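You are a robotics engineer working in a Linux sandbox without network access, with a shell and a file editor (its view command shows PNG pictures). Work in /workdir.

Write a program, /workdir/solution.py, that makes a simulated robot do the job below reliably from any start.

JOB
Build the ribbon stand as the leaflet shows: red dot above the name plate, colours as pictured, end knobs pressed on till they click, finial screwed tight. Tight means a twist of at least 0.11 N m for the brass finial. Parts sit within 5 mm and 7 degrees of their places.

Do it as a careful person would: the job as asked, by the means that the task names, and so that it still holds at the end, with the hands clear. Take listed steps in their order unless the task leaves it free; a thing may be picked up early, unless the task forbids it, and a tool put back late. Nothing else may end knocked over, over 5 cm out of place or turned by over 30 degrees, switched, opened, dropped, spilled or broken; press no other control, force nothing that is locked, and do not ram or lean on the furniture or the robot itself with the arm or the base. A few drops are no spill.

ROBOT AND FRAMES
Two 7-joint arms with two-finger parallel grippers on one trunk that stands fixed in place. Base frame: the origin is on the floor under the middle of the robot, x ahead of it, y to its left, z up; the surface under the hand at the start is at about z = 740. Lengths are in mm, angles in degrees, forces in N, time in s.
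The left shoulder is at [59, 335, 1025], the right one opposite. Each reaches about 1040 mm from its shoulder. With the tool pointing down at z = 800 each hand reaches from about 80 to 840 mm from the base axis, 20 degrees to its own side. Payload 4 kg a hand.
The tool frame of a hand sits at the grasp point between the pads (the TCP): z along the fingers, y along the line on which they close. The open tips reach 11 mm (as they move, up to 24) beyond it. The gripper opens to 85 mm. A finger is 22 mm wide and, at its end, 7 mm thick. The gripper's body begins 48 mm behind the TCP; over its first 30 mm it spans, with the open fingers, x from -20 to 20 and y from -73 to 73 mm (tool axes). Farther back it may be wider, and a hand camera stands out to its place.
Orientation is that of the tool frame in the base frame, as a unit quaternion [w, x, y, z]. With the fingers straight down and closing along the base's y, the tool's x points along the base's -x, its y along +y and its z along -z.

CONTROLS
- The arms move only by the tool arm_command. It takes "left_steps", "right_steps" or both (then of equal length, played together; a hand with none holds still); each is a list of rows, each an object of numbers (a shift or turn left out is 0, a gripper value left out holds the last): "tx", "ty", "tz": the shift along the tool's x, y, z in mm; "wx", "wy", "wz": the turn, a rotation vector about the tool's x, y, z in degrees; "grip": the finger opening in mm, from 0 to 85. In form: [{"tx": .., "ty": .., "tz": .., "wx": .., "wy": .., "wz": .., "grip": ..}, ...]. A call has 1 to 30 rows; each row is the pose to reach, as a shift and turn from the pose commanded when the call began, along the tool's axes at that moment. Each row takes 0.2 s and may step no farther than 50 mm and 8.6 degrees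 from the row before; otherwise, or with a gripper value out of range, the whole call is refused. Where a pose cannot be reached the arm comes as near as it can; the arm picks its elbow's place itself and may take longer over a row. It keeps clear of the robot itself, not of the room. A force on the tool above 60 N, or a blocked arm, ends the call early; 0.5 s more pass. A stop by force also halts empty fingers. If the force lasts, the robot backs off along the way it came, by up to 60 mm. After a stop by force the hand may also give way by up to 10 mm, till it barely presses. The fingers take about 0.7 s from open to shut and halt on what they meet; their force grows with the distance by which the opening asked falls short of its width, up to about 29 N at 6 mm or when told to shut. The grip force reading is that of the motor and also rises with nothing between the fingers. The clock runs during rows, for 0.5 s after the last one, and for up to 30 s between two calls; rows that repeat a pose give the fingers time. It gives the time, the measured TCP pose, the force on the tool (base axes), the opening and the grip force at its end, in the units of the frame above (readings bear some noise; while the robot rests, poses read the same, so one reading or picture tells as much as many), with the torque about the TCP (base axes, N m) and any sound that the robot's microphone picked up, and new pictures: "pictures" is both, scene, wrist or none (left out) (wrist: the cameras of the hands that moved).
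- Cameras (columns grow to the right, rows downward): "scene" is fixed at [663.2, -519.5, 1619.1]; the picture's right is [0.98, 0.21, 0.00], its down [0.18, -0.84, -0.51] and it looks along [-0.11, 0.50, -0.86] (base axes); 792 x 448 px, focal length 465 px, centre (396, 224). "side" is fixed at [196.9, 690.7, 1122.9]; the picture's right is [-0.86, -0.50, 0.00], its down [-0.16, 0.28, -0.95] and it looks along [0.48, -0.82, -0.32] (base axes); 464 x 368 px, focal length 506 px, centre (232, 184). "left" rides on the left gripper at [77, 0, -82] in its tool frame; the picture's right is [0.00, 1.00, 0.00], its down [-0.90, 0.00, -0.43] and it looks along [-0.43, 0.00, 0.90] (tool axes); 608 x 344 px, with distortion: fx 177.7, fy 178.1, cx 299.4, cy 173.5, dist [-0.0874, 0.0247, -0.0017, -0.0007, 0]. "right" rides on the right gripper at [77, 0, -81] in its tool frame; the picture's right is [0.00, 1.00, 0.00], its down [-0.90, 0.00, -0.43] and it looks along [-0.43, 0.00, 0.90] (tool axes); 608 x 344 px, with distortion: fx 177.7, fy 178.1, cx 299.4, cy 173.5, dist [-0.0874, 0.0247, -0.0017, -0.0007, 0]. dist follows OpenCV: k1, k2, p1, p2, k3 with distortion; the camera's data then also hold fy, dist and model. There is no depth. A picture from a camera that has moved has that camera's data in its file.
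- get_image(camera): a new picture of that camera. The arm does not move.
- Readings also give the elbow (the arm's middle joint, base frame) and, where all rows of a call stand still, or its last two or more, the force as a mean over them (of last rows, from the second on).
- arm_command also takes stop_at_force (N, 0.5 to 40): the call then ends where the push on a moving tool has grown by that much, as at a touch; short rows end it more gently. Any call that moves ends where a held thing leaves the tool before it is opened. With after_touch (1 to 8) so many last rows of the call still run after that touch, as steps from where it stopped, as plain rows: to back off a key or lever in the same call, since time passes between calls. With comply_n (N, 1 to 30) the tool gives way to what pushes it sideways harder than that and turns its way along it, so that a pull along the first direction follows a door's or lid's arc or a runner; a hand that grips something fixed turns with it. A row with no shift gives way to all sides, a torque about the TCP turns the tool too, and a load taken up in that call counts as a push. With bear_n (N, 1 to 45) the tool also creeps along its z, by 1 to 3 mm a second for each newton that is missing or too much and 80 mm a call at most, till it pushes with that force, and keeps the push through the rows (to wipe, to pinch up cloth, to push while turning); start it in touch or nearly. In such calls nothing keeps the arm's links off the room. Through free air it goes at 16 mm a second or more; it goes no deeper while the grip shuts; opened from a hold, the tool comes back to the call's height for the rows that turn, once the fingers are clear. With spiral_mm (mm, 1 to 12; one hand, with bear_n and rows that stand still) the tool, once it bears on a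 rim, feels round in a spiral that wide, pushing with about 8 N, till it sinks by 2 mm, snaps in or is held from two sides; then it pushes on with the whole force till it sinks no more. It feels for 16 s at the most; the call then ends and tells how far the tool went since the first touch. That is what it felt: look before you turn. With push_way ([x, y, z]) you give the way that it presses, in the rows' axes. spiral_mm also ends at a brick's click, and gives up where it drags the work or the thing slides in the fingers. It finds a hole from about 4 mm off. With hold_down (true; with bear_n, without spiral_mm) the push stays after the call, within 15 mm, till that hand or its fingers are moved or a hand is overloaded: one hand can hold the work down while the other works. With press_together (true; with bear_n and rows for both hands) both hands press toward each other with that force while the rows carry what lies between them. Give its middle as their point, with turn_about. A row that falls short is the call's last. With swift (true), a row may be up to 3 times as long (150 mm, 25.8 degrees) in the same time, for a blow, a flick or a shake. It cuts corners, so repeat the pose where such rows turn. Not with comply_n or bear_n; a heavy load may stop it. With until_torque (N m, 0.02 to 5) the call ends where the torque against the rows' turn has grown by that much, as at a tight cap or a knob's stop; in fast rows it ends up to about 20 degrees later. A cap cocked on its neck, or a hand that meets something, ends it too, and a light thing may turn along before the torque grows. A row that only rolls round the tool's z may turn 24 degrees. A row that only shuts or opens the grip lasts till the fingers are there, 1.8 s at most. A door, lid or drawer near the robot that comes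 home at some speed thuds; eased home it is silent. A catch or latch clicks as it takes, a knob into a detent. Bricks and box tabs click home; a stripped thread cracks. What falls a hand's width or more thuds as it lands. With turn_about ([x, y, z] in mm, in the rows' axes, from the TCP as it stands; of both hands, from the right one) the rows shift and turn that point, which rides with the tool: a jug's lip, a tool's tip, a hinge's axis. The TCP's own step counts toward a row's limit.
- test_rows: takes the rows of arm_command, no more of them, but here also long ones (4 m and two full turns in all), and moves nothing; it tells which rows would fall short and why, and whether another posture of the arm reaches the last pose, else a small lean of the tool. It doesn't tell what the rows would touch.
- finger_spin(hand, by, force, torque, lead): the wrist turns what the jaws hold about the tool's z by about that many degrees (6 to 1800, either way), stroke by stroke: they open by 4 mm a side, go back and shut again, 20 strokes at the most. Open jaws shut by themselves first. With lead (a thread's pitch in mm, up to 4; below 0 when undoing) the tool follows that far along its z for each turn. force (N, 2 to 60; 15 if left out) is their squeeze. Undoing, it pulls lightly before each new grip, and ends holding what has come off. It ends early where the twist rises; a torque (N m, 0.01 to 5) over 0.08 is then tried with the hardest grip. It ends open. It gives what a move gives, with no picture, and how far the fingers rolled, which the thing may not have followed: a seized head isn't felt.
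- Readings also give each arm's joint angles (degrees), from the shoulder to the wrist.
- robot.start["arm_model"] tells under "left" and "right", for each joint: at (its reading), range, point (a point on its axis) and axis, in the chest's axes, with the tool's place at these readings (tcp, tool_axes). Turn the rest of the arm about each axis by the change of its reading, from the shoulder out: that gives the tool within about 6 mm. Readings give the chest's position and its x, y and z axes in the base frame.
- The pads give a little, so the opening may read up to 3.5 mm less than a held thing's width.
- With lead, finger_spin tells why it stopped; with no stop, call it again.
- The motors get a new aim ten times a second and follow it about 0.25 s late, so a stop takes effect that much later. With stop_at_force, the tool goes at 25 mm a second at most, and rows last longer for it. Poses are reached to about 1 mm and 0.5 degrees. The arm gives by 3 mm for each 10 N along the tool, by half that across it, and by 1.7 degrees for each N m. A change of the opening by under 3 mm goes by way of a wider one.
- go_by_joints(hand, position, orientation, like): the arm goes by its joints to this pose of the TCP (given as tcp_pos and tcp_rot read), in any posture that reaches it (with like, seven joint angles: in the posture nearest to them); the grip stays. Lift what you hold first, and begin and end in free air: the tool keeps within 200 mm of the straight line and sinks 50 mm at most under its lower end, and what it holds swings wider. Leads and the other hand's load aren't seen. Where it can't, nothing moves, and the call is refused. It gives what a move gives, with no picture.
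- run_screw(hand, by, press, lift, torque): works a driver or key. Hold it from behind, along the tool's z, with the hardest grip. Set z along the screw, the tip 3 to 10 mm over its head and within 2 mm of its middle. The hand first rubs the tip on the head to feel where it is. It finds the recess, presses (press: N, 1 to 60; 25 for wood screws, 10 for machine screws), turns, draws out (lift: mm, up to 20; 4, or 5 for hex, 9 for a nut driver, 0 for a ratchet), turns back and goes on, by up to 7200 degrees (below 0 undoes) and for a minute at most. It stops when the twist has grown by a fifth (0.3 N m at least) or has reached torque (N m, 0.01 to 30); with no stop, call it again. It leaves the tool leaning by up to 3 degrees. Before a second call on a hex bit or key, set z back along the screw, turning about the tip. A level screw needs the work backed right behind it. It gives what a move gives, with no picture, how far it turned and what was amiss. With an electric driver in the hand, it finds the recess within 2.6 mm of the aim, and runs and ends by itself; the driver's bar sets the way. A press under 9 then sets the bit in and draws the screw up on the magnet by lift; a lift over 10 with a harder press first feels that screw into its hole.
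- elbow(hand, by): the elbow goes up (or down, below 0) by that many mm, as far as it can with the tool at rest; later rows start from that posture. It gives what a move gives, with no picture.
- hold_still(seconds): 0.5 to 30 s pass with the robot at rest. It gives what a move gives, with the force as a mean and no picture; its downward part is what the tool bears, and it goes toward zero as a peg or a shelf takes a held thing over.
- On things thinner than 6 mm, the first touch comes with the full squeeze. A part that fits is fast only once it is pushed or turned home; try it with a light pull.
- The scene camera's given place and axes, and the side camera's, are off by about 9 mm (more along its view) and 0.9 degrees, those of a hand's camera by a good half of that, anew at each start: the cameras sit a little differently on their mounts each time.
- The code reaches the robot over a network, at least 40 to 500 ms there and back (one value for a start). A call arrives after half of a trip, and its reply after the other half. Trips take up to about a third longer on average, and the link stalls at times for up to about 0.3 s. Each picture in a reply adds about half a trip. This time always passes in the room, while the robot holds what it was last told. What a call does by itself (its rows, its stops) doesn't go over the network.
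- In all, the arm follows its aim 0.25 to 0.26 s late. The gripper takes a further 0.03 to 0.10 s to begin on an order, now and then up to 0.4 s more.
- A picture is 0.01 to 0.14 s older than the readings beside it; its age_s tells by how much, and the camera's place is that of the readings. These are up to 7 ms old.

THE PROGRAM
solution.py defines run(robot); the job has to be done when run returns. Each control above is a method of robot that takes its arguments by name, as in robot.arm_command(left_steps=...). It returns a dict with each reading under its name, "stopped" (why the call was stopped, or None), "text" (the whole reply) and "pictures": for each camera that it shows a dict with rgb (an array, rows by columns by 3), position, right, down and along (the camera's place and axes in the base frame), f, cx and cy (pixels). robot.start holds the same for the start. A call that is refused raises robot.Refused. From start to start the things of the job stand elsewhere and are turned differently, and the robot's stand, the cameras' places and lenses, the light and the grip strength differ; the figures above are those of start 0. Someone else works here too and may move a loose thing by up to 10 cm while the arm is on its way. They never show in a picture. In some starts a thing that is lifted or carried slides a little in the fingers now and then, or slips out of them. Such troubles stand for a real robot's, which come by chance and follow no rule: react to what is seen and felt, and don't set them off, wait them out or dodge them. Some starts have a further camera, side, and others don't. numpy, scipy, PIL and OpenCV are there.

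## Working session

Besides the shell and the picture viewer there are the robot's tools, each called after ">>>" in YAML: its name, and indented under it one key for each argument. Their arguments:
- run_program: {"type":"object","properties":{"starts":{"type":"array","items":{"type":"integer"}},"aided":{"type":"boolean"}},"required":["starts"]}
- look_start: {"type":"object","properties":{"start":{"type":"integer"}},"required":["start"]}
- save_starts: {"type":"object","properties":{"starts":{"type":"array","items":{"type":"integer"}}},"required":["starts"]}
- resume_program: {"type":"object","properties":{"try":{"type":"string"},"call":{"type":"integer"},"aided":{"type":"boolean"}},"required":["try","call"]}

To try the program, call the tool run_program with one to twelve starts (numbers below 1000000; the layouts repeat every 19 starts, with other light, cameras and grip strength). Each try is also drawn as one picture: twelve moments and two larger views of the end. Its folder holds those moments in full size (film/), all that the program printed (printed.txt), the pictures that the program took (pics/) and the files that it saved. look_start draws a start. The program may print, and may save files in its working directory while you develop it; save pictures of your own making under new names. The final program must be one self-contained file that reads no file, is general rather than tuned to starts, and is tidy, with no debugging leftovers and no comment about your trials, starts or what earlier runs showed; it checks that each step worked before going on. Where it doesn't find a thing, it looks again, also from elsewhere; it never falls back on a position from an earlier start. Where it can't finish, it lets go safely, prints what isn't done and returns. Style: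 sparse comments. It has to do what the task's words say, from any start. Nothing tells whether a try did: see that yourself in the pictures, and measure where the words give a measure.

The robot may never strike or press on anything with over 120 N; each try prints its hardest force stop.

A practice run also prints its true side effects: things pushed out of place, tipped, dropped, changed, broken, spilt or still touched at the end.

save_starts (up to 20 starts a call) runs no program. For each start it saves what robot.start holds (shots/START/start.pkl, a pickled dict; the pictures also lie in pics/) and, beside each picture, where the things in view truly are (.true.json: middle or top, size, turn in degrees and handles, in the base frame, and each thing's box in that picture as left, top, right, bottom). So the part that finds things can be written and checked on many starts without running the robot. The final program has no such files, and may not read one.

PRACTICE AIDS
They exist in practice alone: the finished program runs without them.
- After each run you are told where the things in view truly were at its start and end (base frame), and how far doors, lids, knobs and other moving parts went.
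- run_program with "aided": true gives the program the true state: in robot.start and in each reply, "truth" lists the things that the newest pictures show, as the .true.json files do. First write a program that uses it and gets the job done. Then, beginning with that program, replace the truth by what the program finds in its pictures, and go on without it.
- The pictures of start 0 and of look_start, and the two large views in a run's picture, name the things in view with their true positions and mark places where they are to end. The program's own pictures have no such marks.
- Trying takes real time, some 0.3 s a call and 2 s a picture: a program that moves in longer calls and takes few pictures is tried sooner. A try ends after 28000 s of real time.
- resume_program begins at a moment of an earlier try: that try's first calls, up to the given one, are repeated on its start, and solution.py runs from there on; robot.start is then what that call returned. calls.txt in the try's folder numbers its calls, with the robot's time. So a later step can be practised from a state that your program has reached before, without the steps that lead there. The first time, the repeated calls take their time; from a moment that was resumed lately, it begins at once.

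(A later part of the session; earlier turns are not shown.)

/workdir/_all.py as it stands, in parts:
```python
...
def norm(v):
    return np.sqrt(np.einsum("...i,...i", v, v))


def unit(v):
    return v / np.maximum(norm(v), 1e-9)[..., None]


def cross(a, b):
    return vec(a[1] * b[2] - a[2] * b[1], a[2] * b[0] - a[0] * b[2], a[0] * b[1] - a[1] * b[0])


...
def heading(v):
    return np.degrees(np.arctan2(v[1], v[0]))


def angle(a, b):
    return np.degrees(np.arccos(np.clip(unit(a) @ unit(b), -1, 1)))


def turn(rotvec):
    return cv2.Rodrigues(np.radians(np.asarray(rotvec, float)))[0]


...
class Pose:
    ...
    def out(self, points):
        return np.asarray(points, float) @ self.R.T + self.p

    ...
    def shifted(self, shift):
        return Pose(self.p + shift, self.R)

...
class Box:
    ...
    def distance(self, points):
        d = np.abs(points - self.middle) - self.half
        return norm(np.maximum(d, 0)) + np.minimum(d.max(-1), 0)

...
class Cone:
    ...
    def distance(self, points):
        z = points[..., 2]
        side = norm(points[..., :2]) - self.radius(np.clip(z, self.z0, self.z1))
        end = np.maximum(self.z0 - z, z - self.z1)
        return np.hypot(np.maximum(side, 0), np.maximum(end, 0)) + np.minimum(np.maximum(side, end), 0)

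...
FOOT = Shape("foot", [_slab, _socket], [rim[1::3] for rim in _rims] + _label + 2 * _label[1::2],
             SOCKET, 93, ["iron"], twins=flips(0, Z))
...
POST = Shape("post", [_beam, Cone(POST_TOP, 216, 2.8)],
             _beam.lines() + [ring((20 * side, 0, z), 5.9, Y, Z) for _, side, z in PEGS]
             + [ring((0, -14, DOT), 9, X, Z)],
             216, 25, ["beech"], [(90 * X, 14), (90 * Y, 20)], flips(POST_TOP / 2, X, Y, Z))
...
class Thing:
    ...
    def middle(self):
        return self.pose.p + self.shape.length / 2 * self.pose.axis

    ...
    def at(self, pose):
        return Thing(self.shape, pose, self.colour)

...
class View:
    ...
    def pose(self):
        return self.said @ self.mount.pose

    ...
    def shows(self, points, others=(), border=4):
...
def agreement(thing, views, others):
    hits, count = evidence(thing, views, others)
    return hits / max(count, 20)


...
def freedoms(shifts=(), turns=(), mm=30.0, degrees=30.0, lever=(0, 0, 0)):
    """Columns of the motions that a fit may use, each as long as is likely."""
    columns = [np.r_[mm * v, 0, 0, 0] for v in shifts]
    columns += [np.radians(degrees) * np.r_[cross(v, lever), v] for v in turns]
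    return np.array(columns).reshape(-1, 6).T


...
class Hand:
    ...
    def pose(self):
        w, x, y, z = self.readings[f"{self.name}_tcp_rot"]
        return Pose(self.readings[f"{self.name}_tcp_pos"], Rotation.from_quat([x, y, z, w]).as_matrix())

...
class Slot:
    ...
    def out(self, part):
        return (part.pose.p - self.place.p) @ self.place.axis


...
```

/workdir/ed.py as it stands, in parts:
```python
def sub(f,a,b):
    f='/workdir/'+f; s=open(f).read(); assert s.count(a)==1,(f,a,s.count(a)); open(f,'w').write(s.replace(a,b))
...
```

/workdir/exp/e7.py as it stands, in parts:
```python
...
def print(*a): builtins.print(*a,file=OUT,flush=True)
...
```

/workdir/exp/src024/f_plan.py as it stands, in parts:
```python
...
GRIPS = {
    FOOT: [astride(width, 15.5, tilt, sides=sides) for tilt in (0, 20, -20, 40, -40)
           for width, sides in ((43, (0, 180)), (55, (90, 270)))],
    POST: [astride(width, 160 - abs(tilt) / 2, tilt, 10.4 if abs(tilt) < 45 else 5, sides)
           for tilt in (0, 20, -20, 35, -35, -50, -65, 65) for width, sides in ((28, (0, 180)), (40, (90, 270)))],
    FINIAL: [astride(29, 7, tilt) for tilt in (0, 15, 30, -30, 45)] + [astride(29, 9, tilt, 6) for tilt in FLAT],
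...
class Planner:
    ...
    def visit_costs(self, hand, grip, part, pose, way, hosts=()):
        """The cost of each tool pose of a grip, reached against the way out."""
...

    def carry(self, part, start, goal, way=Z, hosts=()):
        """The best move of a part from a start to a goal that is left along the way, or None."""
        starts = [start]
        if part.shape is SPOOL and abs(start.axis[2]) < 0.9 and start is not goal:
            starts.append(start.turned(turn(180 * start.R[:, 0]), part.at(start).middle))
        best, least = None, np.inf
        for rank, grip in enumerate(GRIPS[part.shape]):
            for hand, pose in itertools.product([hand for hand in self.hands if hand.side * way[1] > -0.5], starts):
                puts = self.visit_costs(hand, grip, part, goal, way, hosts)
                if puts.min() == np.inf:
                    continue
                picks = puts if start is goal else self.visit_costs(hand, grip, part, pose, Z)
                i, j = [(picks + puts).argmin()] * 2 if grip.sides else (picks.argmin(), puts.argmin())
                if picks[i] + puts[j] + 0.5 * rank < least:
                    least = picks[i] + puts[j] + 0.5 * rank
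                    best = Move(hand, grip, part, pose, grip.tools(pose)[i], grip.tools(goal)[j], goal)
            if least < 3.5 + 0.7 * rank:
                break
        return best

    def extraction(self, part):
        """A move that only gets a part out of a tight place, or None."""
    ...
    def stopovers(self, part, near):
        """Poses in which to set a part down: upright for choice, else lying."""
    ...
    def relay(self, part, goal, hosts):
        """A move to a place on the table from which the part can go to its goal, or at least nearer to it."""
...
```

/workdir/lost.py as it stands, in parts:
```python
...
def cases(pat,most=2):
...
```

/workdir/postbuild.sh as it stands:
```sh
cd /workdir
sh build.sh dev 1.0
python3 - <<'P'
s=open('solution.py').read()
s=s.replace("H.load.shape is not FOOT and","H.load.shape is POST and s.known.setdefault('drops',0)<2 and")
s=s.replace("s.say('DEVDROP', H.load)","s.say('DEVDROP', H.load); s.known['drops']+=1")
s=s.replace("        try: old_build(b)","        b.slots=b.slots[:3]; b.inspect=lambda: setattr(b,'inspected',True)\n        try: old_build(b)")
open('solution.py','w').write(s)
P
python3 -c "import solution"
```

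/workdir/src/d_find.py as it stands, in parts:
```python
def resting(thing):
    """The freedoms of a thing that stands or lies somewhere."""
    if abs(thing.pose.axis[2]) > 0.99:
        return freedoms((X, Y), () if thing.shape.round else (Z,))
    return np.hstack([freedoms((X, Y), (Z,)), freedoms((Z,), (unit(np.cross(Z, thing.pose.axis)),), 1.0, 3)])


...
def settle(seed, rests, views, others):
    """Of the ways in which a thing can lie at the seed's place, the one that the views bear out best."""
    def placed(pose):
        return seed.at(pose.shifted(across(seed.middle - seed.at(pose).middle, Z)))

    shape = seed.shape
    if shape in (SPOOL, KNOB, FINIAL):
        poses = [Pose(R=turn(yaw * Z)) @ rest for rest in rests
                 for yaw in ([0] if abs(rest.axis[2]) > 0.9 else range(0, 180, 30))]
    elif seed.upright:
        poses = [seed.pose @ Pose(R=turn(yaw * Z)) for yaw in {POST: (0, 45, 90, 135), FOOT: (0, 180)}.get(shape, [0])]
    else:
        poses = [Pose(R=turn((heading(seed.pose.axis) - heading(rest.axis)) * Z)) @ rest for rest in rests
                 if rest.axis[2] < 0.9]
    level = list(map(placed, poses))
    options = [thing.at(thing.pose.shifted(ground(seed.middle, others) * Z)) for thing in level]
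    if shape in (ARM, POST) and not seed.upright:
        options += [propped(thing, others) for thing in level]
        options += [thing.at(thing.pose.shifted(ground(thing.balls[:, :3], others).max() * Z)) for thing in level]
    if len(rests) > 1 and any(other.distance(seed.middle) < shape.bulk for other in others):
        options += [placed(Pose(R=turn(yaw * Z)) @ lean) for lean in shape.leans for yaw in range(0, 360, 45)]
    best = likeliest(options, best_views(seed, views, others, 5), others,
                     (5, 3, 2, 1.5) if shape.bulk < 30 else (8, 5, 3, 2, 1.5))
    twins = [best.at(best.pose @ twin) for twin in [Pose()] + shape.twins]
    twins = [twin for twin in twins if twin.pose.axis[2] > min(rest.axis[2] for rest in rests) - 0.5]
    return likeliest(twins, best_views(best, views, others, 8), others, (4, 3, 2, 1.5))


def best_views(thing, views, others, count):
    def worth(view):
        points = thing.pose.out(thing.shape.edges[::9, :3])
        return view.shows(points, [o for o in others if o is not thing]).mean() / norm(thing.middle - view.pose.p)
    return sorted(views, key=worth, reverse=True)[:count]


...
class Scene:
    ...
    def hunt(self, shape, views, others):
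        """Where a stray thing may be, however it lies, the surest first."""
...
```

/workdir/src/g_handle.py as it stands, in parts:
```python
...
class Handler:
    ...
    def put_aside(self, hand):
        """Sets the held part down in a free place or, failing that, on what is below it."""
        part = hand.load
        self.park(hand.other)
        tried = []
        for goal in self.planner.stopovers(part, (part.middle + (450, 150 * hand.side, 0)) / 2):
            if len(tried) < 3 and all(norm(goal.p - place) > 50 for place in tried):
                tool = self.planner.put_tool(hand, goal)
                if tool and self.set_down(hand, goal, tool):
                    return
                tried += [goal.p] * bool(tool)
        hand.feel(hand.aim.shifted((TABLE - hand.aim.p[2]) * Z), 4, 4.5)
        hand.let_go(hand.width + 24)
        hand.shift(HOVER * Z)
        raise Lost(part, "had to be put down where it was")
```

View /workdir/v/a.png

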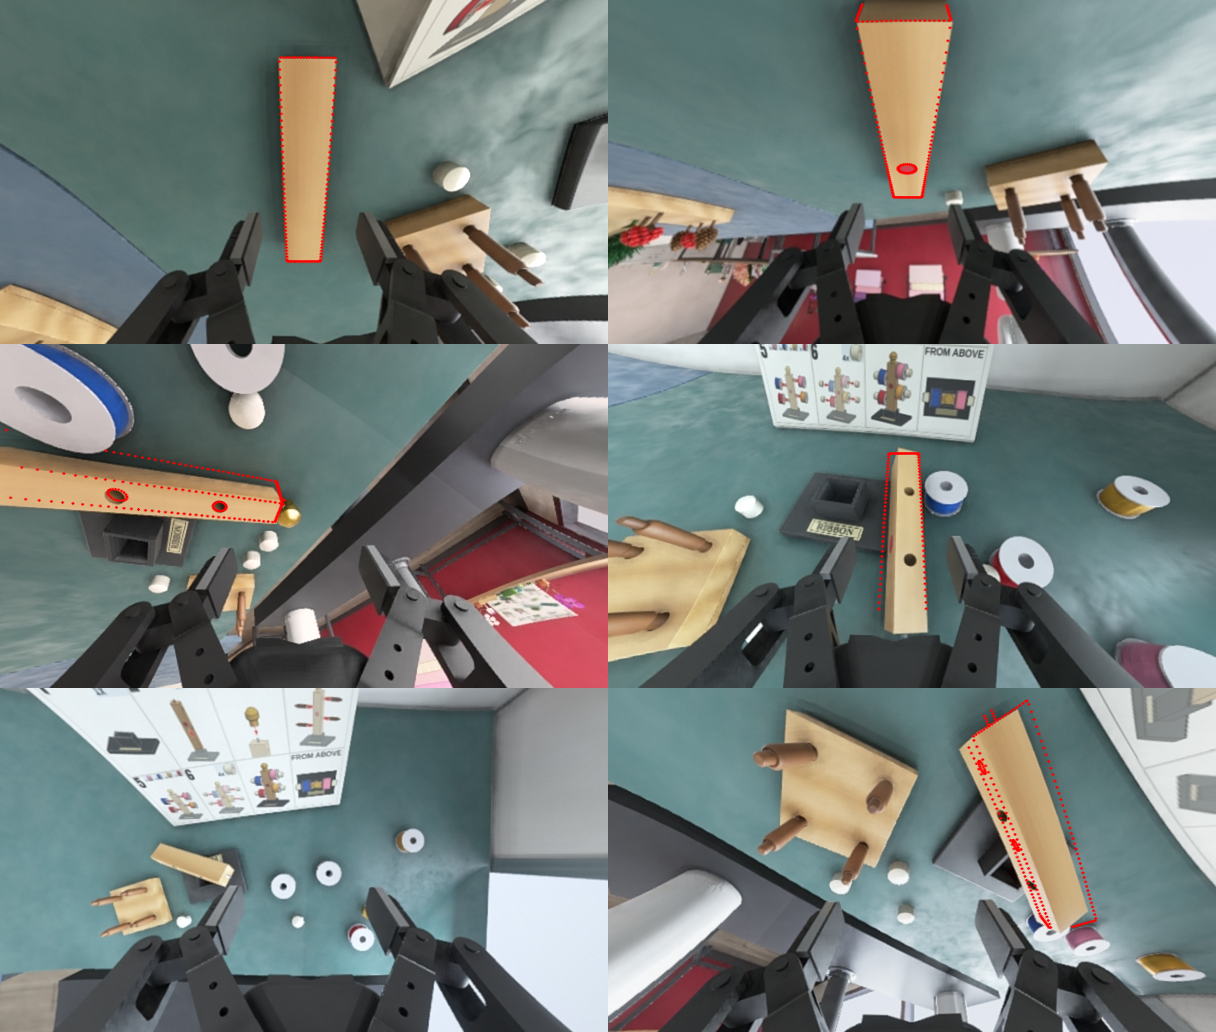

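```bash
cd /workdir && python3 - <<'E'
from ed import sub
f='src/d_find.py'
sub(f,'''    return np.hstack([freedoms((X, Y), (Z,)), freedoms((Z,), (unit(np.cross(Z, thing.pose.axis)),), 1.0, 3)])
''','''    tilts = [unit(cross(Z, thing.pose.axis))] + ([] if thing.shape.round else [thing.pose.axis])
    return np.hstack([freedoms((X, Y), (Z,)), freedoms((Z,), tilts, 1.0, 3)])
''')
sub(f,'''    if len(rests) > 1 and any(other.distance(seed.middle) < shape.bulk for other in others):
''','''    if len(rests) > 1 and any(other.distance(seed.middle) < shape.bulk for other in others):
        if shape is POST and not seed.upright:
            options += [thing.at(thing.pose.shifted(4 * Z) @ Pose(R=turn(roll * Z)))
                        for thing in options for roll in (-25, 25)]
''')
sub('src/f_plan.py','''    def carry(self, part, start, goal, way=Z, hosts=()):''','''    def handy(self, part, pose):
        """Whether a hand could take a part from there with one of the grips that the job needs."""
        return any(self.visit_costs(hand, grip, part, pose, Z).min() < np.inf
                   for grip in GRIPS[part.shape] for hand in self.hands)

    def carry(self, part, start, goal, way=Z, hosts=()):''')
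sub('src/g_handle.py','''        tried = []
        for goal in self.planner.stopovers(part, (part.middle + (450, 150 * hand.side, 0)) / 2):
''','''        goals, tried = self.planner.stopovers(part, (part.middle + (450, 150 * hand.side, 0)) / 2), []
        for goal in sorted(goals, key=lambda goal: not self.planner.handy(part, goal)):
''')
E
sh build.sh; cat lost.py; cat > post.py <<'E'
from lost import *
k=int(sys.argv[1]); seen=set()
for n,(name,b,sh,V,C,T) in enumerate(c for c in cases('016,017,026,027') if c[2] is POST and c[5]):
    key=tuple(T[0]['centre'])
    if key in seen: continue
    seen.add(key)
    if len(seen)%2!=k: continue
    S=b.scene; O=[t for t in S.things if t.shape is not POST]; t0=time.time(); out=[]
    for f in S.hunt(sh,V,O)[:2]:
        t=T[0]; e=norm(f.middle-t['centre'])
        out.append('e%.0f ag%.2f'%(e,agreement(f,best_views(f,V,O,5),O)))
        if e<25:
            close=[v for v in C if norm(v.pose.p-f.middle)<390 and v.shows(f.middle[None],(),60)[0]][:3]
            g=settle(f,sh.rests,close+V,O)
            out.append('-> e%.1f tilt %.0f/%d yaw %.0f/%d roll %.0f ag %.2f/%d'%(norm(g.middle-t['centre']),angle(g.pose.axis,Z),t['tilt'],heading(g.pose.R[:,0]),t['yaw'],angle(g.pose.R[:,1],Z),agreement(g,close or V,O),len(close)))
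            S.things=O+[g]; P=b.planner
            if b.foot.part: out.append('carry' if P.carry(g,g.pose,b.post.place) else 'relay' if P.relay(g,b.post.place,[]) else 'pinch' if P.extraction(g) else 'NONE')
    print(name,len(V),*out,'%.0fs'%(time.time()-t0),flush=True)
E
sh r.sh post.py | cut -c1-190
```

```text
1934 solution.py
"""offline cases of refind: (run, looks, shape, true centre)"""
from off import *
NM={'arm':'spool arm','spool':'ribbon spool','knob':'knob','post':'post','finial':'finial','holder':'holder','foot':'foot'}
def cases(pat,most=2):
    for d in runs(pat):
        if 'REFIND' not in open(d+'/dev.txt').read(): continue
        R=Run(d); idx=[]; seen=collections.Counter()
        for l in open(d+'/dev.txt'):
            if 'TROUBLE' in l or '=====' in l: idx=[]
            if '  pic ' in l: idx.append(int(l.split('#')[1]))
            if 'REFIND' in l and idx:
                nm=l.split('REFIND')[1].split(' True')[0].split(' False')[0].split()[-1]
                if nm not in NM: continue
                b=R.builder(idx[-1]); S=b.scene
                if not BY[nm].round: S.things=[t for t in S.things if t.shape is not BY[nm]]
                T={tuple(np.round(vec(*t['centre'])/8)):t for i in idx[-4:] for t in R.looks[i]['truth'] if NM[nm] in t['name'] and t['centre'][2]>700 and all(norm(o.middle-t['centre'])>8 for o in S.things)}
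                key=(nm,tuple(np.round(vec(*list(T.values())[0]['centre'])/40)) if T else None); seen[key]+=1
                if seen[key]>most: continue
                V=[R.view(b,i) for i in idx]
                yield d[-11:].split('/')[-1]+':'+l.split()[0],b,BY[nm],[v for v in V if v.pose.p[2]>1120],[v for v in V if v.pose.p[2]<=1120],list(T.values())
016_start11:85 4 e0 ag0.78 -> e0.3 tilt 88/88 yaw 80/80 roll 2 ag 0.77/0 pinch 11s
016_start4:63 4 7s
016_start4:229 4 6s
017_start11:66 4 e0 ag0.84 -> e0.0 tilt 0/0 yaw 1/0 roll 90 ag 0.84/0 carry e127 ag0.45 5s
017_start12:48 4 e3 ag0.91 -> e3.1 tilt 90/90 yaw 174/174 roll 1 ag 0.91/0 carry 7s
017_start7:63 4 e1 ag0.79 -> e1.0 tilt 90/90 yaw -65/-65 roll 2 ag 0.78/0 relay 9s
026_start1:94 4 e1 ag0.77 -> e0.2 tilt 90/90 yaw 127/127 roll 0 ag 0.95/3 pinch 8s
026_start1:253 4 e1 ag0.79 -> e0.4 tilt 90/90 yaw -115/-115 roll 0 ag 0.89/3 pinch 10s
26_start166:117 4 e1 ag0.83 -> e0.1 tilt 75/75 yaw -21/-21 roll 30 ag 0.94/3 carry 8s
026_start4:93 4 e0 ag0.81 -> e0.3 tilt 0/0 yaw -17/-17 roll 90 ag 0.93/3 carry e109 ag0.43 6s
026_start5:100 4 e1 ag0.91 -> e0.4 tilt 93/93 yaw 90/90 roll 107 ag 0.94/3 carry 7s
026_start6:130 4 e1 ag0.76 -> e2.1 tilt 90/90 yaw 23/23 roll 180 ag 0.73/2 pinch 7s
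026_start6:295 4 e1 ag0.84 -> e0.7 tilt 90/90 yaw 65/65 roll 180 ag 0.86/3 pinch 10s
026_start9:76 4 e0 ag0.84 -> e0.3 tilt 0/0 yaw -127/-127 roll 90 ag 0.84/3 carry 8s
016_start11:66 4 e1 ag0.75 -> e0.8 tilt 0/0 yaw 0/0 roll 90 ag 0.75/0 carry 7s
016_start12:48 4 e2 ag0.84 -> e2.0 tilt 94/94 yaw -16/-16 roll 175 ag 0.83/0 carry 8s
016_start4:80 10 e797 ag0.57 e931 ag0.56 9s
016_start7:63 4 e0 ag0.83 -> e0.5 tilt 90/90 yaw -94/-94 roll 17 ag 0.82/0 relay 9s
017_start11:85 4 e1 ag0.74 -> e11.7 tilt 87/93 yaw 131/-49 roll 3 ag 0.73/0 carry 12s
017_start18:64 4 e1 ag0.88 -> e12.0 tilt 0/0 yaw 91/92 roll 90 ag 0.49/0 carry 7s
026_start0:128 4 e1 ag0.90 -> e0.4 tilt 0/0 yaw -0/0 roll 90 ag 0.85/3 carry e111 ag0.45 7s
026_start1:176 4 e1 ag0.80 -> e0.1 tilt 90/90 yaw -115/-115 roll 0 ag 0.89/3 pinch 10s
26_start166:76 4 e1 ag0.91 -> e0.6 tilt 90/90 yaw -58/-58 roll 0 ag 0.94/3 carry 9s
026_start3:88 4 e1 ag0.89 -> e0.7 tilt 0/0 yaw 112/112 roll 90 ag 0.89/3 carry e124 ag0.63 8s
026_start4:129 4 e0 ag0.78 -> e0.3 tilt 90/90 yaw -109/-109 roll 0 ag 0.97/3 pinch 9s
026_start6:97 4 e3 ag0.89 -> e1.0 tilt 90/90 yaw 147/-78 roll 90 ag 0.87/3 relay e125 ag0.48 7s
026_start6:216 4 e1 ag0.81 -> e1.0 tilt 90/90 yaw 65/65 roll 180 ag 0.85/3 pinch 11s
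026_start7:90 4 e0 ag0.85 -> e0.4 tilt 90/90 yaw -76/152 roll 90 ag 0.93/3 carry 9s
```

```bash
cd /workdir && python3 - <<'E'
from ed import sub
f='src/d_find.py'
sub(f,'''        poses = [seed.pose @ Pose(R=turn(yaw * Z)) for yaw in {POST: (0, 45, 90, 135), FOOT: (0, 180)}.get(shape, [0])]
''','''        poses = [rests[0] @ Pose(R=seed.pose.R @ turn(yaw * Z))
                 for yaw in {POST: (0, 45, 90, 135), FOOT: (0, 180)}.get(shape, [0])]
''')
E
sh build.sh; sed -i "s/cases('016,017,026,027')/cases(os.environ.get('C','016,017,026,027'))/; 1a import os" post.py; C=017 sh r.sh post.py | cut -c1-190; sh r.sh stock.py | tail -4 | cut -c1-200; sh postbuild.sh
```

```text
1935 solution.py
017_start11:85 4 e1 ag0.74 -> e11.7 tilt 87/93 yaw 131/-49 roll 3 ag 0.73/0 carry 11s
017_start18:64 4 e1 ag0.88 -> e0.9 tilt 0/0 yaw 92/92 roll 90 ag 0.88/0 carry 7s
017_start11:66 4 e0 ag0.84 -> e0.0 tilt 0/0 yaw 1/0 roll 90 ag 0.84/0 carry e127 ag0.45 5s
017_start12:48 4 e3 ag0.91 -> e3.1 tilt 90/90 yaw 174/174 roll 1 ag 0.91/0 carry 7s
017_start7:63 4 e1 ag0.79 -> e1.0 tilt 90/90 yaw -65/-65 roll 2 ag 0.78/0 relay 9s
12 2.2; 21 1.1; 24 1.2; 38 1.1; 44 1.9; 47 1.2; 49 1.3; 52 1.8; 54 1.4; t1 0.8; 11 1.2; 13 1.3; 16 2.6; t3 2.0; t7 1.1; 20 0.8; 22 1.0; 27 1.1; 42 1.8; 45 0.9; 48 1.8; 51 1.3; 53 1.6; 55 1.1; 10 2.1; 
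2044 solution.py
```

>>> run_program:
  starts: [1,5,6,166,11,12,13,15]
  aided: true

```text
start 1: the program ran to its end; ended at 755 s after 284 calls; force stops 0; side effects: none; picture: runs/027_start1/film.png
truly, at the start (base frame, mm): iron foot middle [519.0, 66.0, 761.0], turned 133.0 degrees; wooden post middle [596.0, 388.0, 848.0], turned 37.0 degrees; spool arm middle [441.0, 328.0, 789.0], turned -92.0 degrees; small red ribbon spool middle [465.0, -102.0, 755.0], turned -83.0 degrees; spool arm middle [438.0, 258.0, 789.0], turned -92.0 degrees; small gold ribbon spool middle [626.0, -360.0, 755.0], turned -28.0 degrees; spool arm middle [511.0, 325.0, 789.0], turned -92.0 degrees; small blue ribbon spool middle [426.0, -283.0, 755.0], turned 123.0 degrees; spool arm middle [508.0, 255.0, 789.0], turned -92.0 degrees; small pink ribbon spool middle [343.0, -99.0, 755.0], turned 41.0 degrees; brass finial middle [573.0, -201.0, 758.0], turned 76.0 degrees; end knob middle [393.0, 166.0, 750.0], turned 4.0 degrees; end knob middle [571.0, 257.0, 750.0], turned 49.0 degrees; end knob middle [331.0, 212.0, 750.0], turned 51.0 degrees; end knob middle [610.0, -63.0, 750.0], turned -171.0 degrees; arm holder middle [475.0, 292.0, 755.0], turned -92.0 degrees
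truly, at the end (base frame, mm): iron foot middle [590.0, 74.0, 761.0], turned 90.0 degrees; wooden post middle [590.0, 74.0, 860.0], turned 91.0 degrees; spool arm middle [441.0, 328.0, 789.0], turned -92.0 degrees; small red ribbon spool middle [465.0, -102.0, 755.0], turned -83.0 degrees; spool arm middle [438.0, 258.0, 789.0], turned -92.0 degrees; small gold ribbon spool middle [626.0, -360.0, 755.0], turned -28.0 degrees; spool arm middle [511.0, 325.0, 789.0], turned -92.0 degrees; small blue ribbon spool middle [426.0, -283.0, 755.0], turned 123.0 degrees; spool arm middle [508.0, 255.0, 789.0], turned -92.0 degrees; small pink ribbon spool middle [343.0, -99.0, 755.0], turned 41.0 degrees; brass finial middle [590.0, 74.0, 975.0], turned 167.0 degrees; end knob middle [393.0, 166.0, 750.0], turned 4.0 degrees; end knob middle [571.0, 257.0, 750.0], turned 49.0 degrees; end knob middle [331.0, 212.0, 750.0], turned 51.0 degrees; end knob middle [610.0, -63.0, 750.0], turned -171.0 degrees; arm holder middle [475.0, 292.0, 755.0], turned -92.0 degrees
At the foot: the foot is not where it was.
At the post: the post slipped out of the fingers.
At the post: the post slipped out of the fingers.
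At the finial: the finial slipped out of the fingers.
The ribbon stand is built.
calls 284 clock 755 cpu 47

start 5: the program ran to its end; ended at 841 s after 297 calls; force stops 0; side effects: none; picture: runs/027_start5/film.png
truly, at the start (base frame, mm): iron foot middle [467.0, -5.0, 761.0], turned -3.0 degrees; wooden post middle [624.0, -1.0, 848.0], turned 158.0 degrees; spool arm middle [306.0, 192.0, 789.0], turned -74.0 degrees; small red ribbon spool middle [440.0, -199.0, 755.0], turned -148.0 degrees; spool arm middle [324.0, 125.0, 789.0], turned -74.0 degrees; small gold ribbon spool middle [573.0, -383.0, 755.0], turned 145.0 degrees; spool arm middle [373.0, 211.0, 789.0], turned -74.0 degrees; small blue ribbon spool middle [529.0, -116.0, 755.0], turned -85.0 degrees; spool arm middle [392.0, 144.0, 789.0], turned -74.0 degrees; small pink ribbon spool middle [363.0, -320.0, 755.0], turned -9.0 degrees; brass finial middle [334.0, -81.0, 758.0], turned -121.0 degrees; end knob middle [462.0, 156.0, 750.0], turned 127.0 degrees; end knob middle [334.0, 43.0, 750.0], turned -73.0 degrees; end knob middle [329.0, -12.0, 750.0], turned -90.0 degrees; end knob middle [404.0, -106.0, 750.0], turned -104.0 degrees; arm holder middle [349.0, 168.0, 755.0], turned -74.0 degrees
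truly, at the end (base frame, mm): iron foot middle [488.0, 18.0, 761.0], turned -90.0 degrees; wooden post middle [488.0, 18.0, 860.0], turned -89.0 degrees; spool arm middle [306.0, 192.0, 789.0], turned -74.0 degrees; small red ribbon spool middle [444.0, -206.0, 755.0], turned -143.0 degrees; spool arm middle [324.0, 125.0, 789.0], turned -74.0 degrees; small gold ribbon spool middle [573.0, -383.0, 755.0], turned 145.0 degrees; spool arm middle [373.0, 211.0, 789.0], turned -74.0 degrees; small blue ribbon spool middle [539.0, -196.0, 755.0], turned -88.0 degrees; spool arm middle [392.0, 144.0, 789.0], turned -74.0 degrees; small pink ribbon spool middle [363.0, -320.0, 755.0], turned -9.0 degrees; brass finial middle [488.0, 18.0, 975.0], turned -90.0 degrees; end knob middle [462.0, 156.0, 750.0], turned 127.0 degrees; end knob middle [334.0, 43.0, 750.0], turned -73.0 degrees; end knob middle [329.0, -12.0, 750.0], turned -90.0 degrees; end knob middle [406.0, -188.0, 750.0], turned -63.0 degrees
At the foot: the foot was not between the fingers.
At the post: the post slipped out of the fingers.
At the post: the post slipped out of the fingers.
The ribbon stand is built.
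calls 297 clock 841 cpu 53

start 6: the program ran to its end; ended at 587 s after 211 calls; force stops 0; side effects: none; picture: runs/027_start6/film.png
truly, at the start (base frame, mm): iron foot middle [467.0, 35.0, 761.0], turned 1.0 degrees; wooden post middle [539.0, 374.0, 848.0], turned 86.0 degrees; spool arm middle [381.0, 321.0, 789.0], turned -85.0 degrees; small red ribbon spool middle [448.0, -204.0, 755.0], turned 101.0 degrees; spool arm middle [387.0, 252.0, 789.0], turned -85.0 degrees; small gold ribbon spool middle [619.0, -21.0, 755.0], turned -74.0 degrees; spool arm middle [450.0, 328.0, 789.0], turned -85.0 degrees; small blue ribbon spool middle [652.0, -166.0, 755.0], turned -142.0 degrees; spool arm middle [457.0, 258.0, 789.0], turned -85.0 degrees; small pink ribbon spool middle [586.0, -342.0, 755.0], turned -142.0 degrees; brass finial middle [478.0, -120.0, 758.0], turned -97.0 degrees; end knob middle [392.0, 410.0, 750.0], turned -165.0 degrees; end knob middle [623.0, 209.0, 750.0], turned -100.0 degrees; end knob middle [459.0, 126.0, 750.0], turned -87.0 degrees; end knob middle [528.0, -116.0, 750.0], turned -179.0 degrees; arm holder middle [419.0, 290.0, 755.0], turned -85.0 degrees
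truly, at the end (base frame, mm): iron foot middle [506.0, 14.0, 761.0], turned 90.0 degrees; wooden post middle [506.0, 14.0, 860.0], turned 91.0 degrees; spool arm middle [381.0, 321.0, 789.0], turned -85.0 degrees; small red ribbon spool middle [448.0, -204.0, 755.0], turned 101.0 degrees; spool arm middle [387.0, 252.0, 789.0], turned -85.0 degrees; small gold ribbon spool middle [619.0, -21.0, 755.0], turned -74.0 degrees; spool arm middle [450.0, 328.0, 789.0], turned -85.0 degrees; small blue ribbon spool middle [652.0, -166.0, 755.0], turned -142.0 degrees; spool arm middle [457.0, 258.0, 789.0], turned -85.0 degrees; small pink ribbon spool middle [586.0, -342.0, 755.0], turned -142.0 degrees; brass finial middle [506.0, 14.0, 975.0], turned -171.0 degrees; end knob middle [392.0, 410.0, 750.0], turned -165.0 degrees; end knob middle [623.0, 209.0, 750.0], turned -100.0 degrees; end knob middle [459.0, 126.0, 750.0], turned -87.0 degrees; end knob middle [528.0, -116.0, 750.0], turned -179.0 degrees; arm holder middle [419.0, 290.0, 755.0], turned -85.0 degrees
At the post: the post slipped out of the fingers.
At the post: the left hand did not get through (out of reach).
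At the post: the left hand did not get through (out of reach).
The ribbon stand is built.
calls 211 clock 587 cpu 31

start 166: the program ran to its end; ended at 798 s after 271 calls; force stops 0; side effects: none; picture: runs/027_start166/film.png
truly, at the start (base frame, mm): iron foot middle [447.0, 47.0, 761.0], turned 105.0 degrees; wooden post middle [590.0, 286.0, 848.0], turned -84.0 degrees; spool arm middle [325.0, 254.0, 789.0], turned -72.0 degrees; small red ribbon spool middle [302.0, -320.0, 755.0], turned -1.0 degrees; spool arm middle [346.0, 188.0, 789.0], turned -72.0 degrees; small gold ribbon spool middle [539.0, -438.0, 755.0], turned -174.0 degrees; spool arm middle [392.0, 276.0, 789.0], turned -72.0 degrees; small blue ribbon spool middle [428.0, -130.0, 755.0], turned -125.0 degrees; spool arm middle [413.0, 209.0, 789.0], turned -72.0 degrees; small pink ribbon spool middle [460.0, -236.0, 755.0], turned -174.0 degrees; brass finial middle [366.0, -336.0, 758.0], turned 171.0 degrees; end knob middle [256.0, 172.0, 750.0], turned 36.0 degrees; end knob middle [332.0, 124.0, 750.0], turned -20.0 degrees; end knob middle [274.0, 57.0, 750.0], turned -132.0 degrees; end knob middle [341.0, -165.0, 750.0], turned 104.0 degrees; arm holder middle [369.0, 232.0, 755.0], turned -72.0 degrees
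truly, at the end (base frame, mm): iron foot middle [447.0, 47.0, 761.0], turned 105.0 degrees; wooden post middle [447.0, 47.0, 860.0], turned 106.0 degrees; spool arm middle [325.0, 254.0, 789.0], turned -72.0 degrees; small red ribbon spool middle [302.0, -320.0, 755.0], turned -1.0 degrees; spool arm middle [346.0, 188.0, 789.0], turned -72.0 degrees; small gold ribbon spool middle [539.0, -438.0, 755.0], turned -174.0 degrees; spool arm middle [392.0, 276.0, 789.0], turned -72.0 degrees; small blue ribbon spool middle [428.0, -130.0, 755.0], turned -125.0 degrees; spool arm middle [413.0, 209.0, 789.0], turned -72.0 degrees; small pink ribbon spool middle [460.0, -236.0, 755.0], turned -174.0 degrees; brass finial middle [447.0, 47.0, 975.0], turned -58.0 degrees; end knob middle [256.0, 172.0, 750.0], turned 36.0 degrees; end knob middle [499.0, 278.0, 750.0], turned 47.0 degrees; end knob middle [317.0, -21.0, 750.0], turned -102.0 degrees; end knob middle [341.0, -165.0, 750.0], turned 104.0 degrees; arm holder middle [369.0, 232.0, 755.0], turned -72.0 degrees
At the post: the post slipped out of the fingers.
At the post: the post slipped out of the fingers.
The ribbon stand is built.
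calls 271 clock 798 cpu 48

start 11: the program ran to its end; ended at 765 s after 255 calls; force stops 0; side effects: none; picture: runs/027_start11/film.png
truly, at the start (base frame, mm): iron foot middle [530.0, 13.0, 761.0], turned 96.0 degrees; wooden post middle [542.0, 184.0, 848.0], turned -51.0 degrees; spool arm middle [332.0, 109.0, 789.0], turned -88.0 degrees; small red ribbon spool middle [639.0, -401.0, 755.0], turned 171.0 degrees; spool arm middle [334.0, 39.0, 789.0], turned -88.0 degrees; small gold ribbon spool middle [400.0, -150.0, 755.0], turned -12.0 degrees; spool arm middle [402.0, 111.0, 789.0], turned -88.0 degrees; small blue ribbon spool middle [527.0, -231.0, 755.0], turned -4.0 degrees; spool arm middle [404.0, 41.0, 789.0], turned -88.0 degrees; small pink ribbon spool middle [524.0, -383.0, 755.0], turned -120.0 degrees; brass finial middle [314.0, -366.0, 758.0], turned 15.0 degrees; end knob middle [245.0, 102.0, 750.0], turned -6.0 degrees; end knob middle [425.0, -65.0, 750.0], turned 81.0 degrees; end knob middle [278.0, -159.0, 750.0], turned -126.0 degrees; end knob middle [368.0, -226.0, 750.0], turned 162.0 degrees; arm holder middle [368.0, 75.0, 755.0], turned -88.0 degrees
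truly, at the end (base frame, mm): iron foot middle [530.0, 13.0, 761.0], turned 96.0 degrees; wooden post middle [530.0, 13.0, 860.0], turned 97.0 degrees; spool arm middle [332.0, 109.0, 789.0], turned -88.0 degrees; small red ribbon spool middle [639.0, -401.0, 755.0], turned 171.0 degrees; spool arm middle [334.0, 39.0, 789.0], turned -88.0 degrees; small gold ribbon spool middle [404.0, -180.0, 755.0], turned -13.0 degrees; spool arm middle [402.0, 111.0, 789.0], turned -88.0 degrees; small blue ribbon spool middle [527.0, -231.0, 755.0], turned -4.0 degrees; spool arm middle [404.0, 41.0, 789.0], turned -88.0 degrees; small pink ribbon spool middle [524.0, -383.0, 755.0], turned -120.0 degrees; brass finial middle [530.0, 13.0, 975.0], turned 9.0 degrees; end knob middle [245.0, 102.0, 750.0], turned -6.0 degrees; end knob middle [424.0, -64.0, 750.0], turned 81.0 degrees; end knob middle [278.0, -159.0, 750.0], turned -126.0 degrees; end knob middle [368.0, -226.0, 750.0], turned 162.0 degrees
At the post: the post slipped out of the fingers.
At the post: the post slipped out of the fingers.
The ribbon stand is built.
calls 255 clock 765 cpu 76

start 12: the program ran to its end; ended at 804 s after 303 calls; force stops 0; side effects: none; picture: runs/027_start12/film.png
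truly, at the start (base frame, mm): iron foot middle [440.0, 118.0, 761.0], turned -88.0 degrees; wooden post middle [660.0, 353.0, 848.0], turned -33.0 degrees; spool arm middle [343.0, 366.0, 789.0], turned -76.0 degrees; small red ribbon spool middle [693.0, -281.0, 755.0], turned -52.0 degrees; spool arm middle [360.0, 299.0, 789.0], turned -76.0 degrees; small gold ribbon spool middle [510.0, -202.0, 755.0], turned 117.0 degrees; spool arm middle [410.0, 384.0, 789.0], turned -76.0 degrees; small blue ribbon spool middle [611.0, 164.0, 755.0], turned -133.0 degrees; spool arm middle [428.0, 316.0, 789.0], turned -76.0 degrees; small pink ribbon spool middle [419.0, -196.0, 755.0], turned -120.0 degrees; brass finial middle [512.0, -34.0, 758.0], turned -48.0 degrees; end knob middle [325.0, 151.0, 750.0], turned 151.0 degrees; end knob middle [337.0, 97.0, 750.0], turned -97.0 degrees; end knob middle [408.0, -68.0, 750.0], turned -60.0 degrees; end knob middle [531.0, -101.0, 750.0], turned 101.0 degrees; arm holder middle [385.0, 341.0, 755.0], turned -76.0 degrees
truly, at the end (base frame, mm): iron foot middle [440.0, 118.0, 761.0], turned -88.0 degrees; wooden post middle [390.0, 303.0, 790.0], turned -77.0 degrees; spool arm middle [343.0, 368.0, 789.0], turned -69.0 degrees; small red ribbon spool middle [693.0, -281.0, 755.0], turned -52.0 degrees; spool arm middle [359.0, 297.0, 789.0], turned -86.0 degrees; small gold ribbon spool middle [510.0, -202.0, 755.0], turned 117.0 degrees; spool arm middle [410.0, 384.0, 789.0], turned -76.0 degrees; small blue ribbon spool middle [611.0, 164.0, 755.0], turned -133.0 degrees; spool arm middle [428.0, 316.0, 789.0], turned -76.0 degrees; small pink ribbon spool middle [419.0, -196.0, 755.0], turned -120.0 degrees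; brass finial middle [512.0, -34.0, 758.0], turned -48.0 degrees; end knob middle [325.0, 151.0, 750.0], turned 151.0 degrees; end knob middle [337.0, 97.0, 750.0], turned -97.0 degrees; end knob middle [408.0, -68.0, 750.0], turned -60.0 degrees; end knob middle [531.0, -101.0, 750.0], turned 101.0 degrees; arm holder middle [385.0, 341.0, 755.0], turned -76.0 degrees
At the post: the post slipped out of the fingers.
At the post: the right hand did not get through (stopped in row 3 (right hand): the arm was blocked; the commanded pose is now the measured one).
At the post: no such part is to be seen.
At the post: no such part is to be seen.
At the post: no such part is to be seen.
At the post: no such part is to be seen.
At the post: no such part is to be seen.
At the post: no such part is to be seen.
Not done: post, finial.
calls 303 clock 804 cpu 166

start 13: the program ran to its end; ended at 621 s after 200 calls; force stops 0; side effects: none; picture: runs/027_start13/film.png
truly, at the start (base frame, mm): iron foot middle [562.0, 151.0, 761.0], turned -13.0 degrees; wooden post middle [740.0, 349.0, 848.0], turned -104.0 degrees; spool arm middle [490.0, 346.0, 789.0], turned -85.0 degrees; small red ribbon spool middle [533.0, -385.0, 755.0], turned 12.0 degrees; spool arm middle [497.0, 277.0, 789.0], turned -85.0 degrees; small gold ribbon spool middle [502.0, -201.0, 755.0], turned 128.0 degrees; spool arm middle [560.0, 353.0, 789.0], turned -85.0 degrees; small blue ribbon spool middle [395.0, -154.0, 755.0], turned -76.0 degrees; spool arm middle [567.0, 283.0, 789.0], turned -85.0 degrees; small pink ribbon spool middle [630.0, -55.0, 755.0], turned 31.0 degrees; brass finial middle [584.0, -246.0, 758.0], turned -110.0 degrees; end knob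 middle [445.0, 208.0, 750.0], turned -82.0 degrees; end knob middle [413.0, 93.0, 750.0], turned -97.0 degrees; end knob middle [418.0, 23.0, 750.0], turned 49.0 degrees; end knob middle [583.0, -149.0, 750.0], turned 64.0 degrees; arm holder middle [529.0, 315.0, 755.0], turned -85.0 degrees
truly, at the end (base frame, mm): iron foot middle [562.0, 68.0, 761.0], turned -90.0 degrees; wooden post middle [562.0, 68.0, 860.0], turned -90.0 degrees; spool arm middle [490.0, 346.0, 789.0], turned -85.0 degrees; small red ribbon spool middle [533.0, -385.0, 755.0], turned 12.0 degrees; spool arm middle [497.0, 277.0, 789.0], turned -85.0 degrees; small gold ribbon spool middle [502.0, -201.0, 755.0], turned 128.0 degrees; spool arm middle [560.0, 353.0, 789.0], turned -85.0 degrees; small blue ribbon spool middle [395.0, -154.0, 755.0], turned -76.0 degrees; spool arm middle [567.0, 283.0, 789.0], turned -85.0 degrees; small pink ribbon spool middle [630.0, -55.0, 755.0], turned 31.0 degrees; brass finial middle [562.0, 68.0, 975.0], turned 12.0 degrees; end knob middle [445.0, 208.0, 750.0], turned -82.0 degrees; end knob middle [413.0, 93.0, 750.0], turned -97.0 degrees; end knob middle [418.0, 23.0, 750.0], turned 49.0 degrees; end knob middle [583.0, -149.0, 750.0], turned 64.0 degrees; arm holder middle [529.0, 315.0, 755.0], turned -85.0 degrees
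At the post: the post slipped out of the fingers.
At the post: the post slipped out of the fingers.
The ribbon stand is built.
calls 200 clock 621 cpu 29

start 15: the program ran to its end; ended at 935 s after 343 calls; force stops 0; side effects: none; picture: runs/027_start15/film.png
truly, at the start (base frame, mm): iron foot middle [493.0, -44.0, 761.0], turned -179.0 degrees; wooden post middle [592.0, 238.0, 848.0], turned -82.0 degrees; spool arm middle [378.0, 282.0, 789.0], turned -105.0 degrees; small red ribbon spool middle [353.0, -29.0, 755.0], turned 170.0 degrees; spool arm middle [360.0, 215.0, 789.0], turned -105.0 degrees; small gold ribbon spool middle [594.0, -373.0, 755.0], turned 126.0 degrees; spool arm middle [445.0, 264.0, 789.0], turned -105.0 degrees; small blue ribbon spool middle [455.0, -286.0, 755.0], turned 41.0 degrees; spool arm middle [427.0, 197.0, 789.0], turned -105.0 degrees; small pink ribbon spool middle [615.0, -242.0, 755.0], turned -73.0 degrees; brass finial middle [806.0, -267.0, 758.0], turned 42.0 degrees; end knob middle [527.0, 169.0, 750.0], turned -152.0 degrees; end knob middle [565.0, 74.0, 750.0], turned 43.0 degrees; end knob middle [621.0, 18.0, 750.0], turned 159.0 degrees; end knob middle [609.0, -99.0, 750.0], turned -154.0 degrees; arm holder middle [403.0, 239.0, 755.0], turned -105.0 degrees
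truly, at the end (base frame, mm): iron foot middle [493.0, -44.0, 761.0], turned -90.0 degrees; wooden post middle [493.0, -43.0, 860.0], turned -89.0 degrees; spool arm middle [378.0, 282.0, 789.0], turned -105.0 degrees; small red ribbon spool middle [353.0, -29.0, 755.0], turned 170.0 degrees; spool arm middle [360.0, 215.0, 789.0], turned -105.0 degrees; small gold ribbon spool middle [594.0, -373.0, 755.0], turned 126.0 degrees; spool arm middle [445.0, 264.0, 789.0], turned -105.0 degrees; small blue ribbon spool middle [455.0, -286.0, 755.0], turned 41.0 degrees; spool arm middle [427.0, 197.0, 789.0], turned -105.0 degrees; small pink ribbon spool middle [615.0, -242.0, 755.0], turned -73.0 degrees; brass finial middle [493.0, -43.0, 975.0], turned 135.0 degrees; end knob middle [527.0, 169.0, 750.0], turned -152.0 degrees; end knob middle [549.0, 98.0, 750.0], turned 51.0 degrees; end knob middle [622.0, 17.0, 750.0], turned 159.0 degrees; end knob middle [609.0, -99.0, 750.0], turned -154.0 degrees; arm holder middle [403.0, 239.0, 755.0], turned -105.0 degrees
At the post: the post slipped out of the fingers.
At the post: the post slipped out of the fingers.
At the post: the post does not go on.
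The ribbon stand is built.
calls 343 clock 935 cpu 52
```

```bash
cd /workdir && grep -n -B12 -A3 "arm was blocked" runs/027_start12/dev.txt | cut -c1-210 | head -34; echo; grep -B3 "TROUBLE.*out of reach" runs/027_start6/dev.txt | cut -c1-210; echo; grep -B22 "does not go on" runs/027_start15/dev.txt | grep -E "hold|PICK|confirm" | cut -c1-200
```

```text
78-  70  153.8    r move<travel<park [ 389.2 -469.  1111.1] n10 off [-0.8  1.   1.1] 0.3 el 21 F [ 0.  -0.4 -0.6] w 85.2  
79-  71  155.8    l move<travel<look_from [ 504.8  397.  1086.8] n6 off [ 1.3  1.1 -0.5] 0.5 el 23 F [0.7 0.2 0.4] w 85.2  
80-  72  155.8   pic left look<look<look_from #15
81-  73  159.5    l move<travel<look_from [ 474.7  208.4 1081.9] n14 off [-0.7 -1.2  0.9] 0.2 el 43 F [-1.8  0.1 -0.8] w 85.2  
82-  74  163.2    l move<travel<look_from [ 524.3   -5.8 1077.4] n15 off [ 0.8 -1.7  0.1] 0.2 el 56 F [ 0.3  0.1 -0.2] w 85.2  
83-  75  163.2   pic left look<look<look_from #16
84-  76  168.9    l move<travel<look_from [ 512.2   64.8 1075.9] n24 off [ 0.4 -0.1  0.1] 0.3 el 2 F [ 0.4  0.2 -0.2] w 85.2  
85-  77  172.8    l move<travel<look_from [ 503.5  106.4 1077.2] n16 off [ 0.   0.5 -0.1] 0.3 el 41 F [-0.2  0.4  0.2] w 85.2  
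86-  78  172.8   pic left look<look<look_from #17
87-  79  175.9    l move<travel<park [ 407.1  379.9 1102.9] n11 off [0.  1.4 0.9] 0.1 el 24 F [0.3 0.1 0.2] w 85.2  
88-  80  177.8    l move<travel<park [ 389.6  470.4 1109.5] n6 off [-0.4  0.4 -0.5] 0.3 el 37 F [-0.6  0.6 -0.3] w 85.2  
89-  81  179.5    r move<travel<look_from [ 487.7 -445.4 1085.7] n5 off [-0.1  0.2 -2.7] 0.1 el 19 F [-0.4  0.8  0.8] w 85.2  
90:  82  180.7    r move<travel<look_from [ 495.4 -443.9 1088.3] n3 off [-8.1  0.2  1. ] 1.0 el 23 F [0.2 0.1 0.5] w 85.2 row 3 (right hand): the arm was blocked ['the right forearm leant on something, up to 23
91:  82  180.7 TROUBLE the right hand did not get through (stopped in row 3 (right hand): the arm was blocked; the commanded pose is now the measured one)
92-  83  182.6    r move<travel<park [ 391.2 -470.8 1109. ] n5 off [ 1.2 -0.8 -1. ] 0.2 el 19 F [-0.2  0.2  0.4] w 85.2  ['stops so far: 1']
93-  84  185.7    l move<travel<look_from [ 461.1  300.7 1082.9] n12 off [-0.2 -1.5 -0.7] 0.2 el 46 F [ 0.  -0.6  0.1] w 85.2  ['stops so far: 1']
94-  85  187.9    l move<travel<look_from [ 495.6  183.3 1080.4] n7 off [ 0.3 -0.8  0.5] 0.4 el 30 F [ 0.1  0.3 -0.1] w 85.2  ['stops so far: 1']

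 106  222.1 hold post agree 0.05/105 moved 0.0 0.0 ERR [-14.6  -1.   63.8] yaw -174.0/-179.9 tilt 10/0.8
 107  224.5    l move<set_down<shift_part [363.1  14.4 944.2] n5 off [ 1.1 -0.  12.7] 2.4 el 3 F [ 1.5  2.4 29.5] w 42.7  
 107  224.5      load ERR [-13.6  -1.1  56.2] yaw -180.0/-179.9 tilt 10/2.4
 107  224.5 TROUBLE the left hand did not get through (out of reach)
 108  226.4    l move<travel<set_down [361.9  95.4 941. ] n6 off [ -0.1   1.  -10.5] 2.4 el 24 F [ 0.  -0.5  0.6] w 40.1  
 108  226.4      load ERR [ 0.5 20.8 53.1] yaw -179.0/180.0 tilt 12/2.4
 108  226.4 TROUBLE the left hand did not get through (out of reach)

 200  446.7 confirm foot True agree 0.74/468 moved 1.3 0.1 ERR [ 0.7 -0.4  0. ] yaw -90.0/-90.1 tilt 0/0.0
 200  446.7 hold post agree 0.42/219 moved 1.1 0.2 ERR [-18.7  -4.6  27.3] yaw -89.0/-90.2 tilt 15/10.0
```

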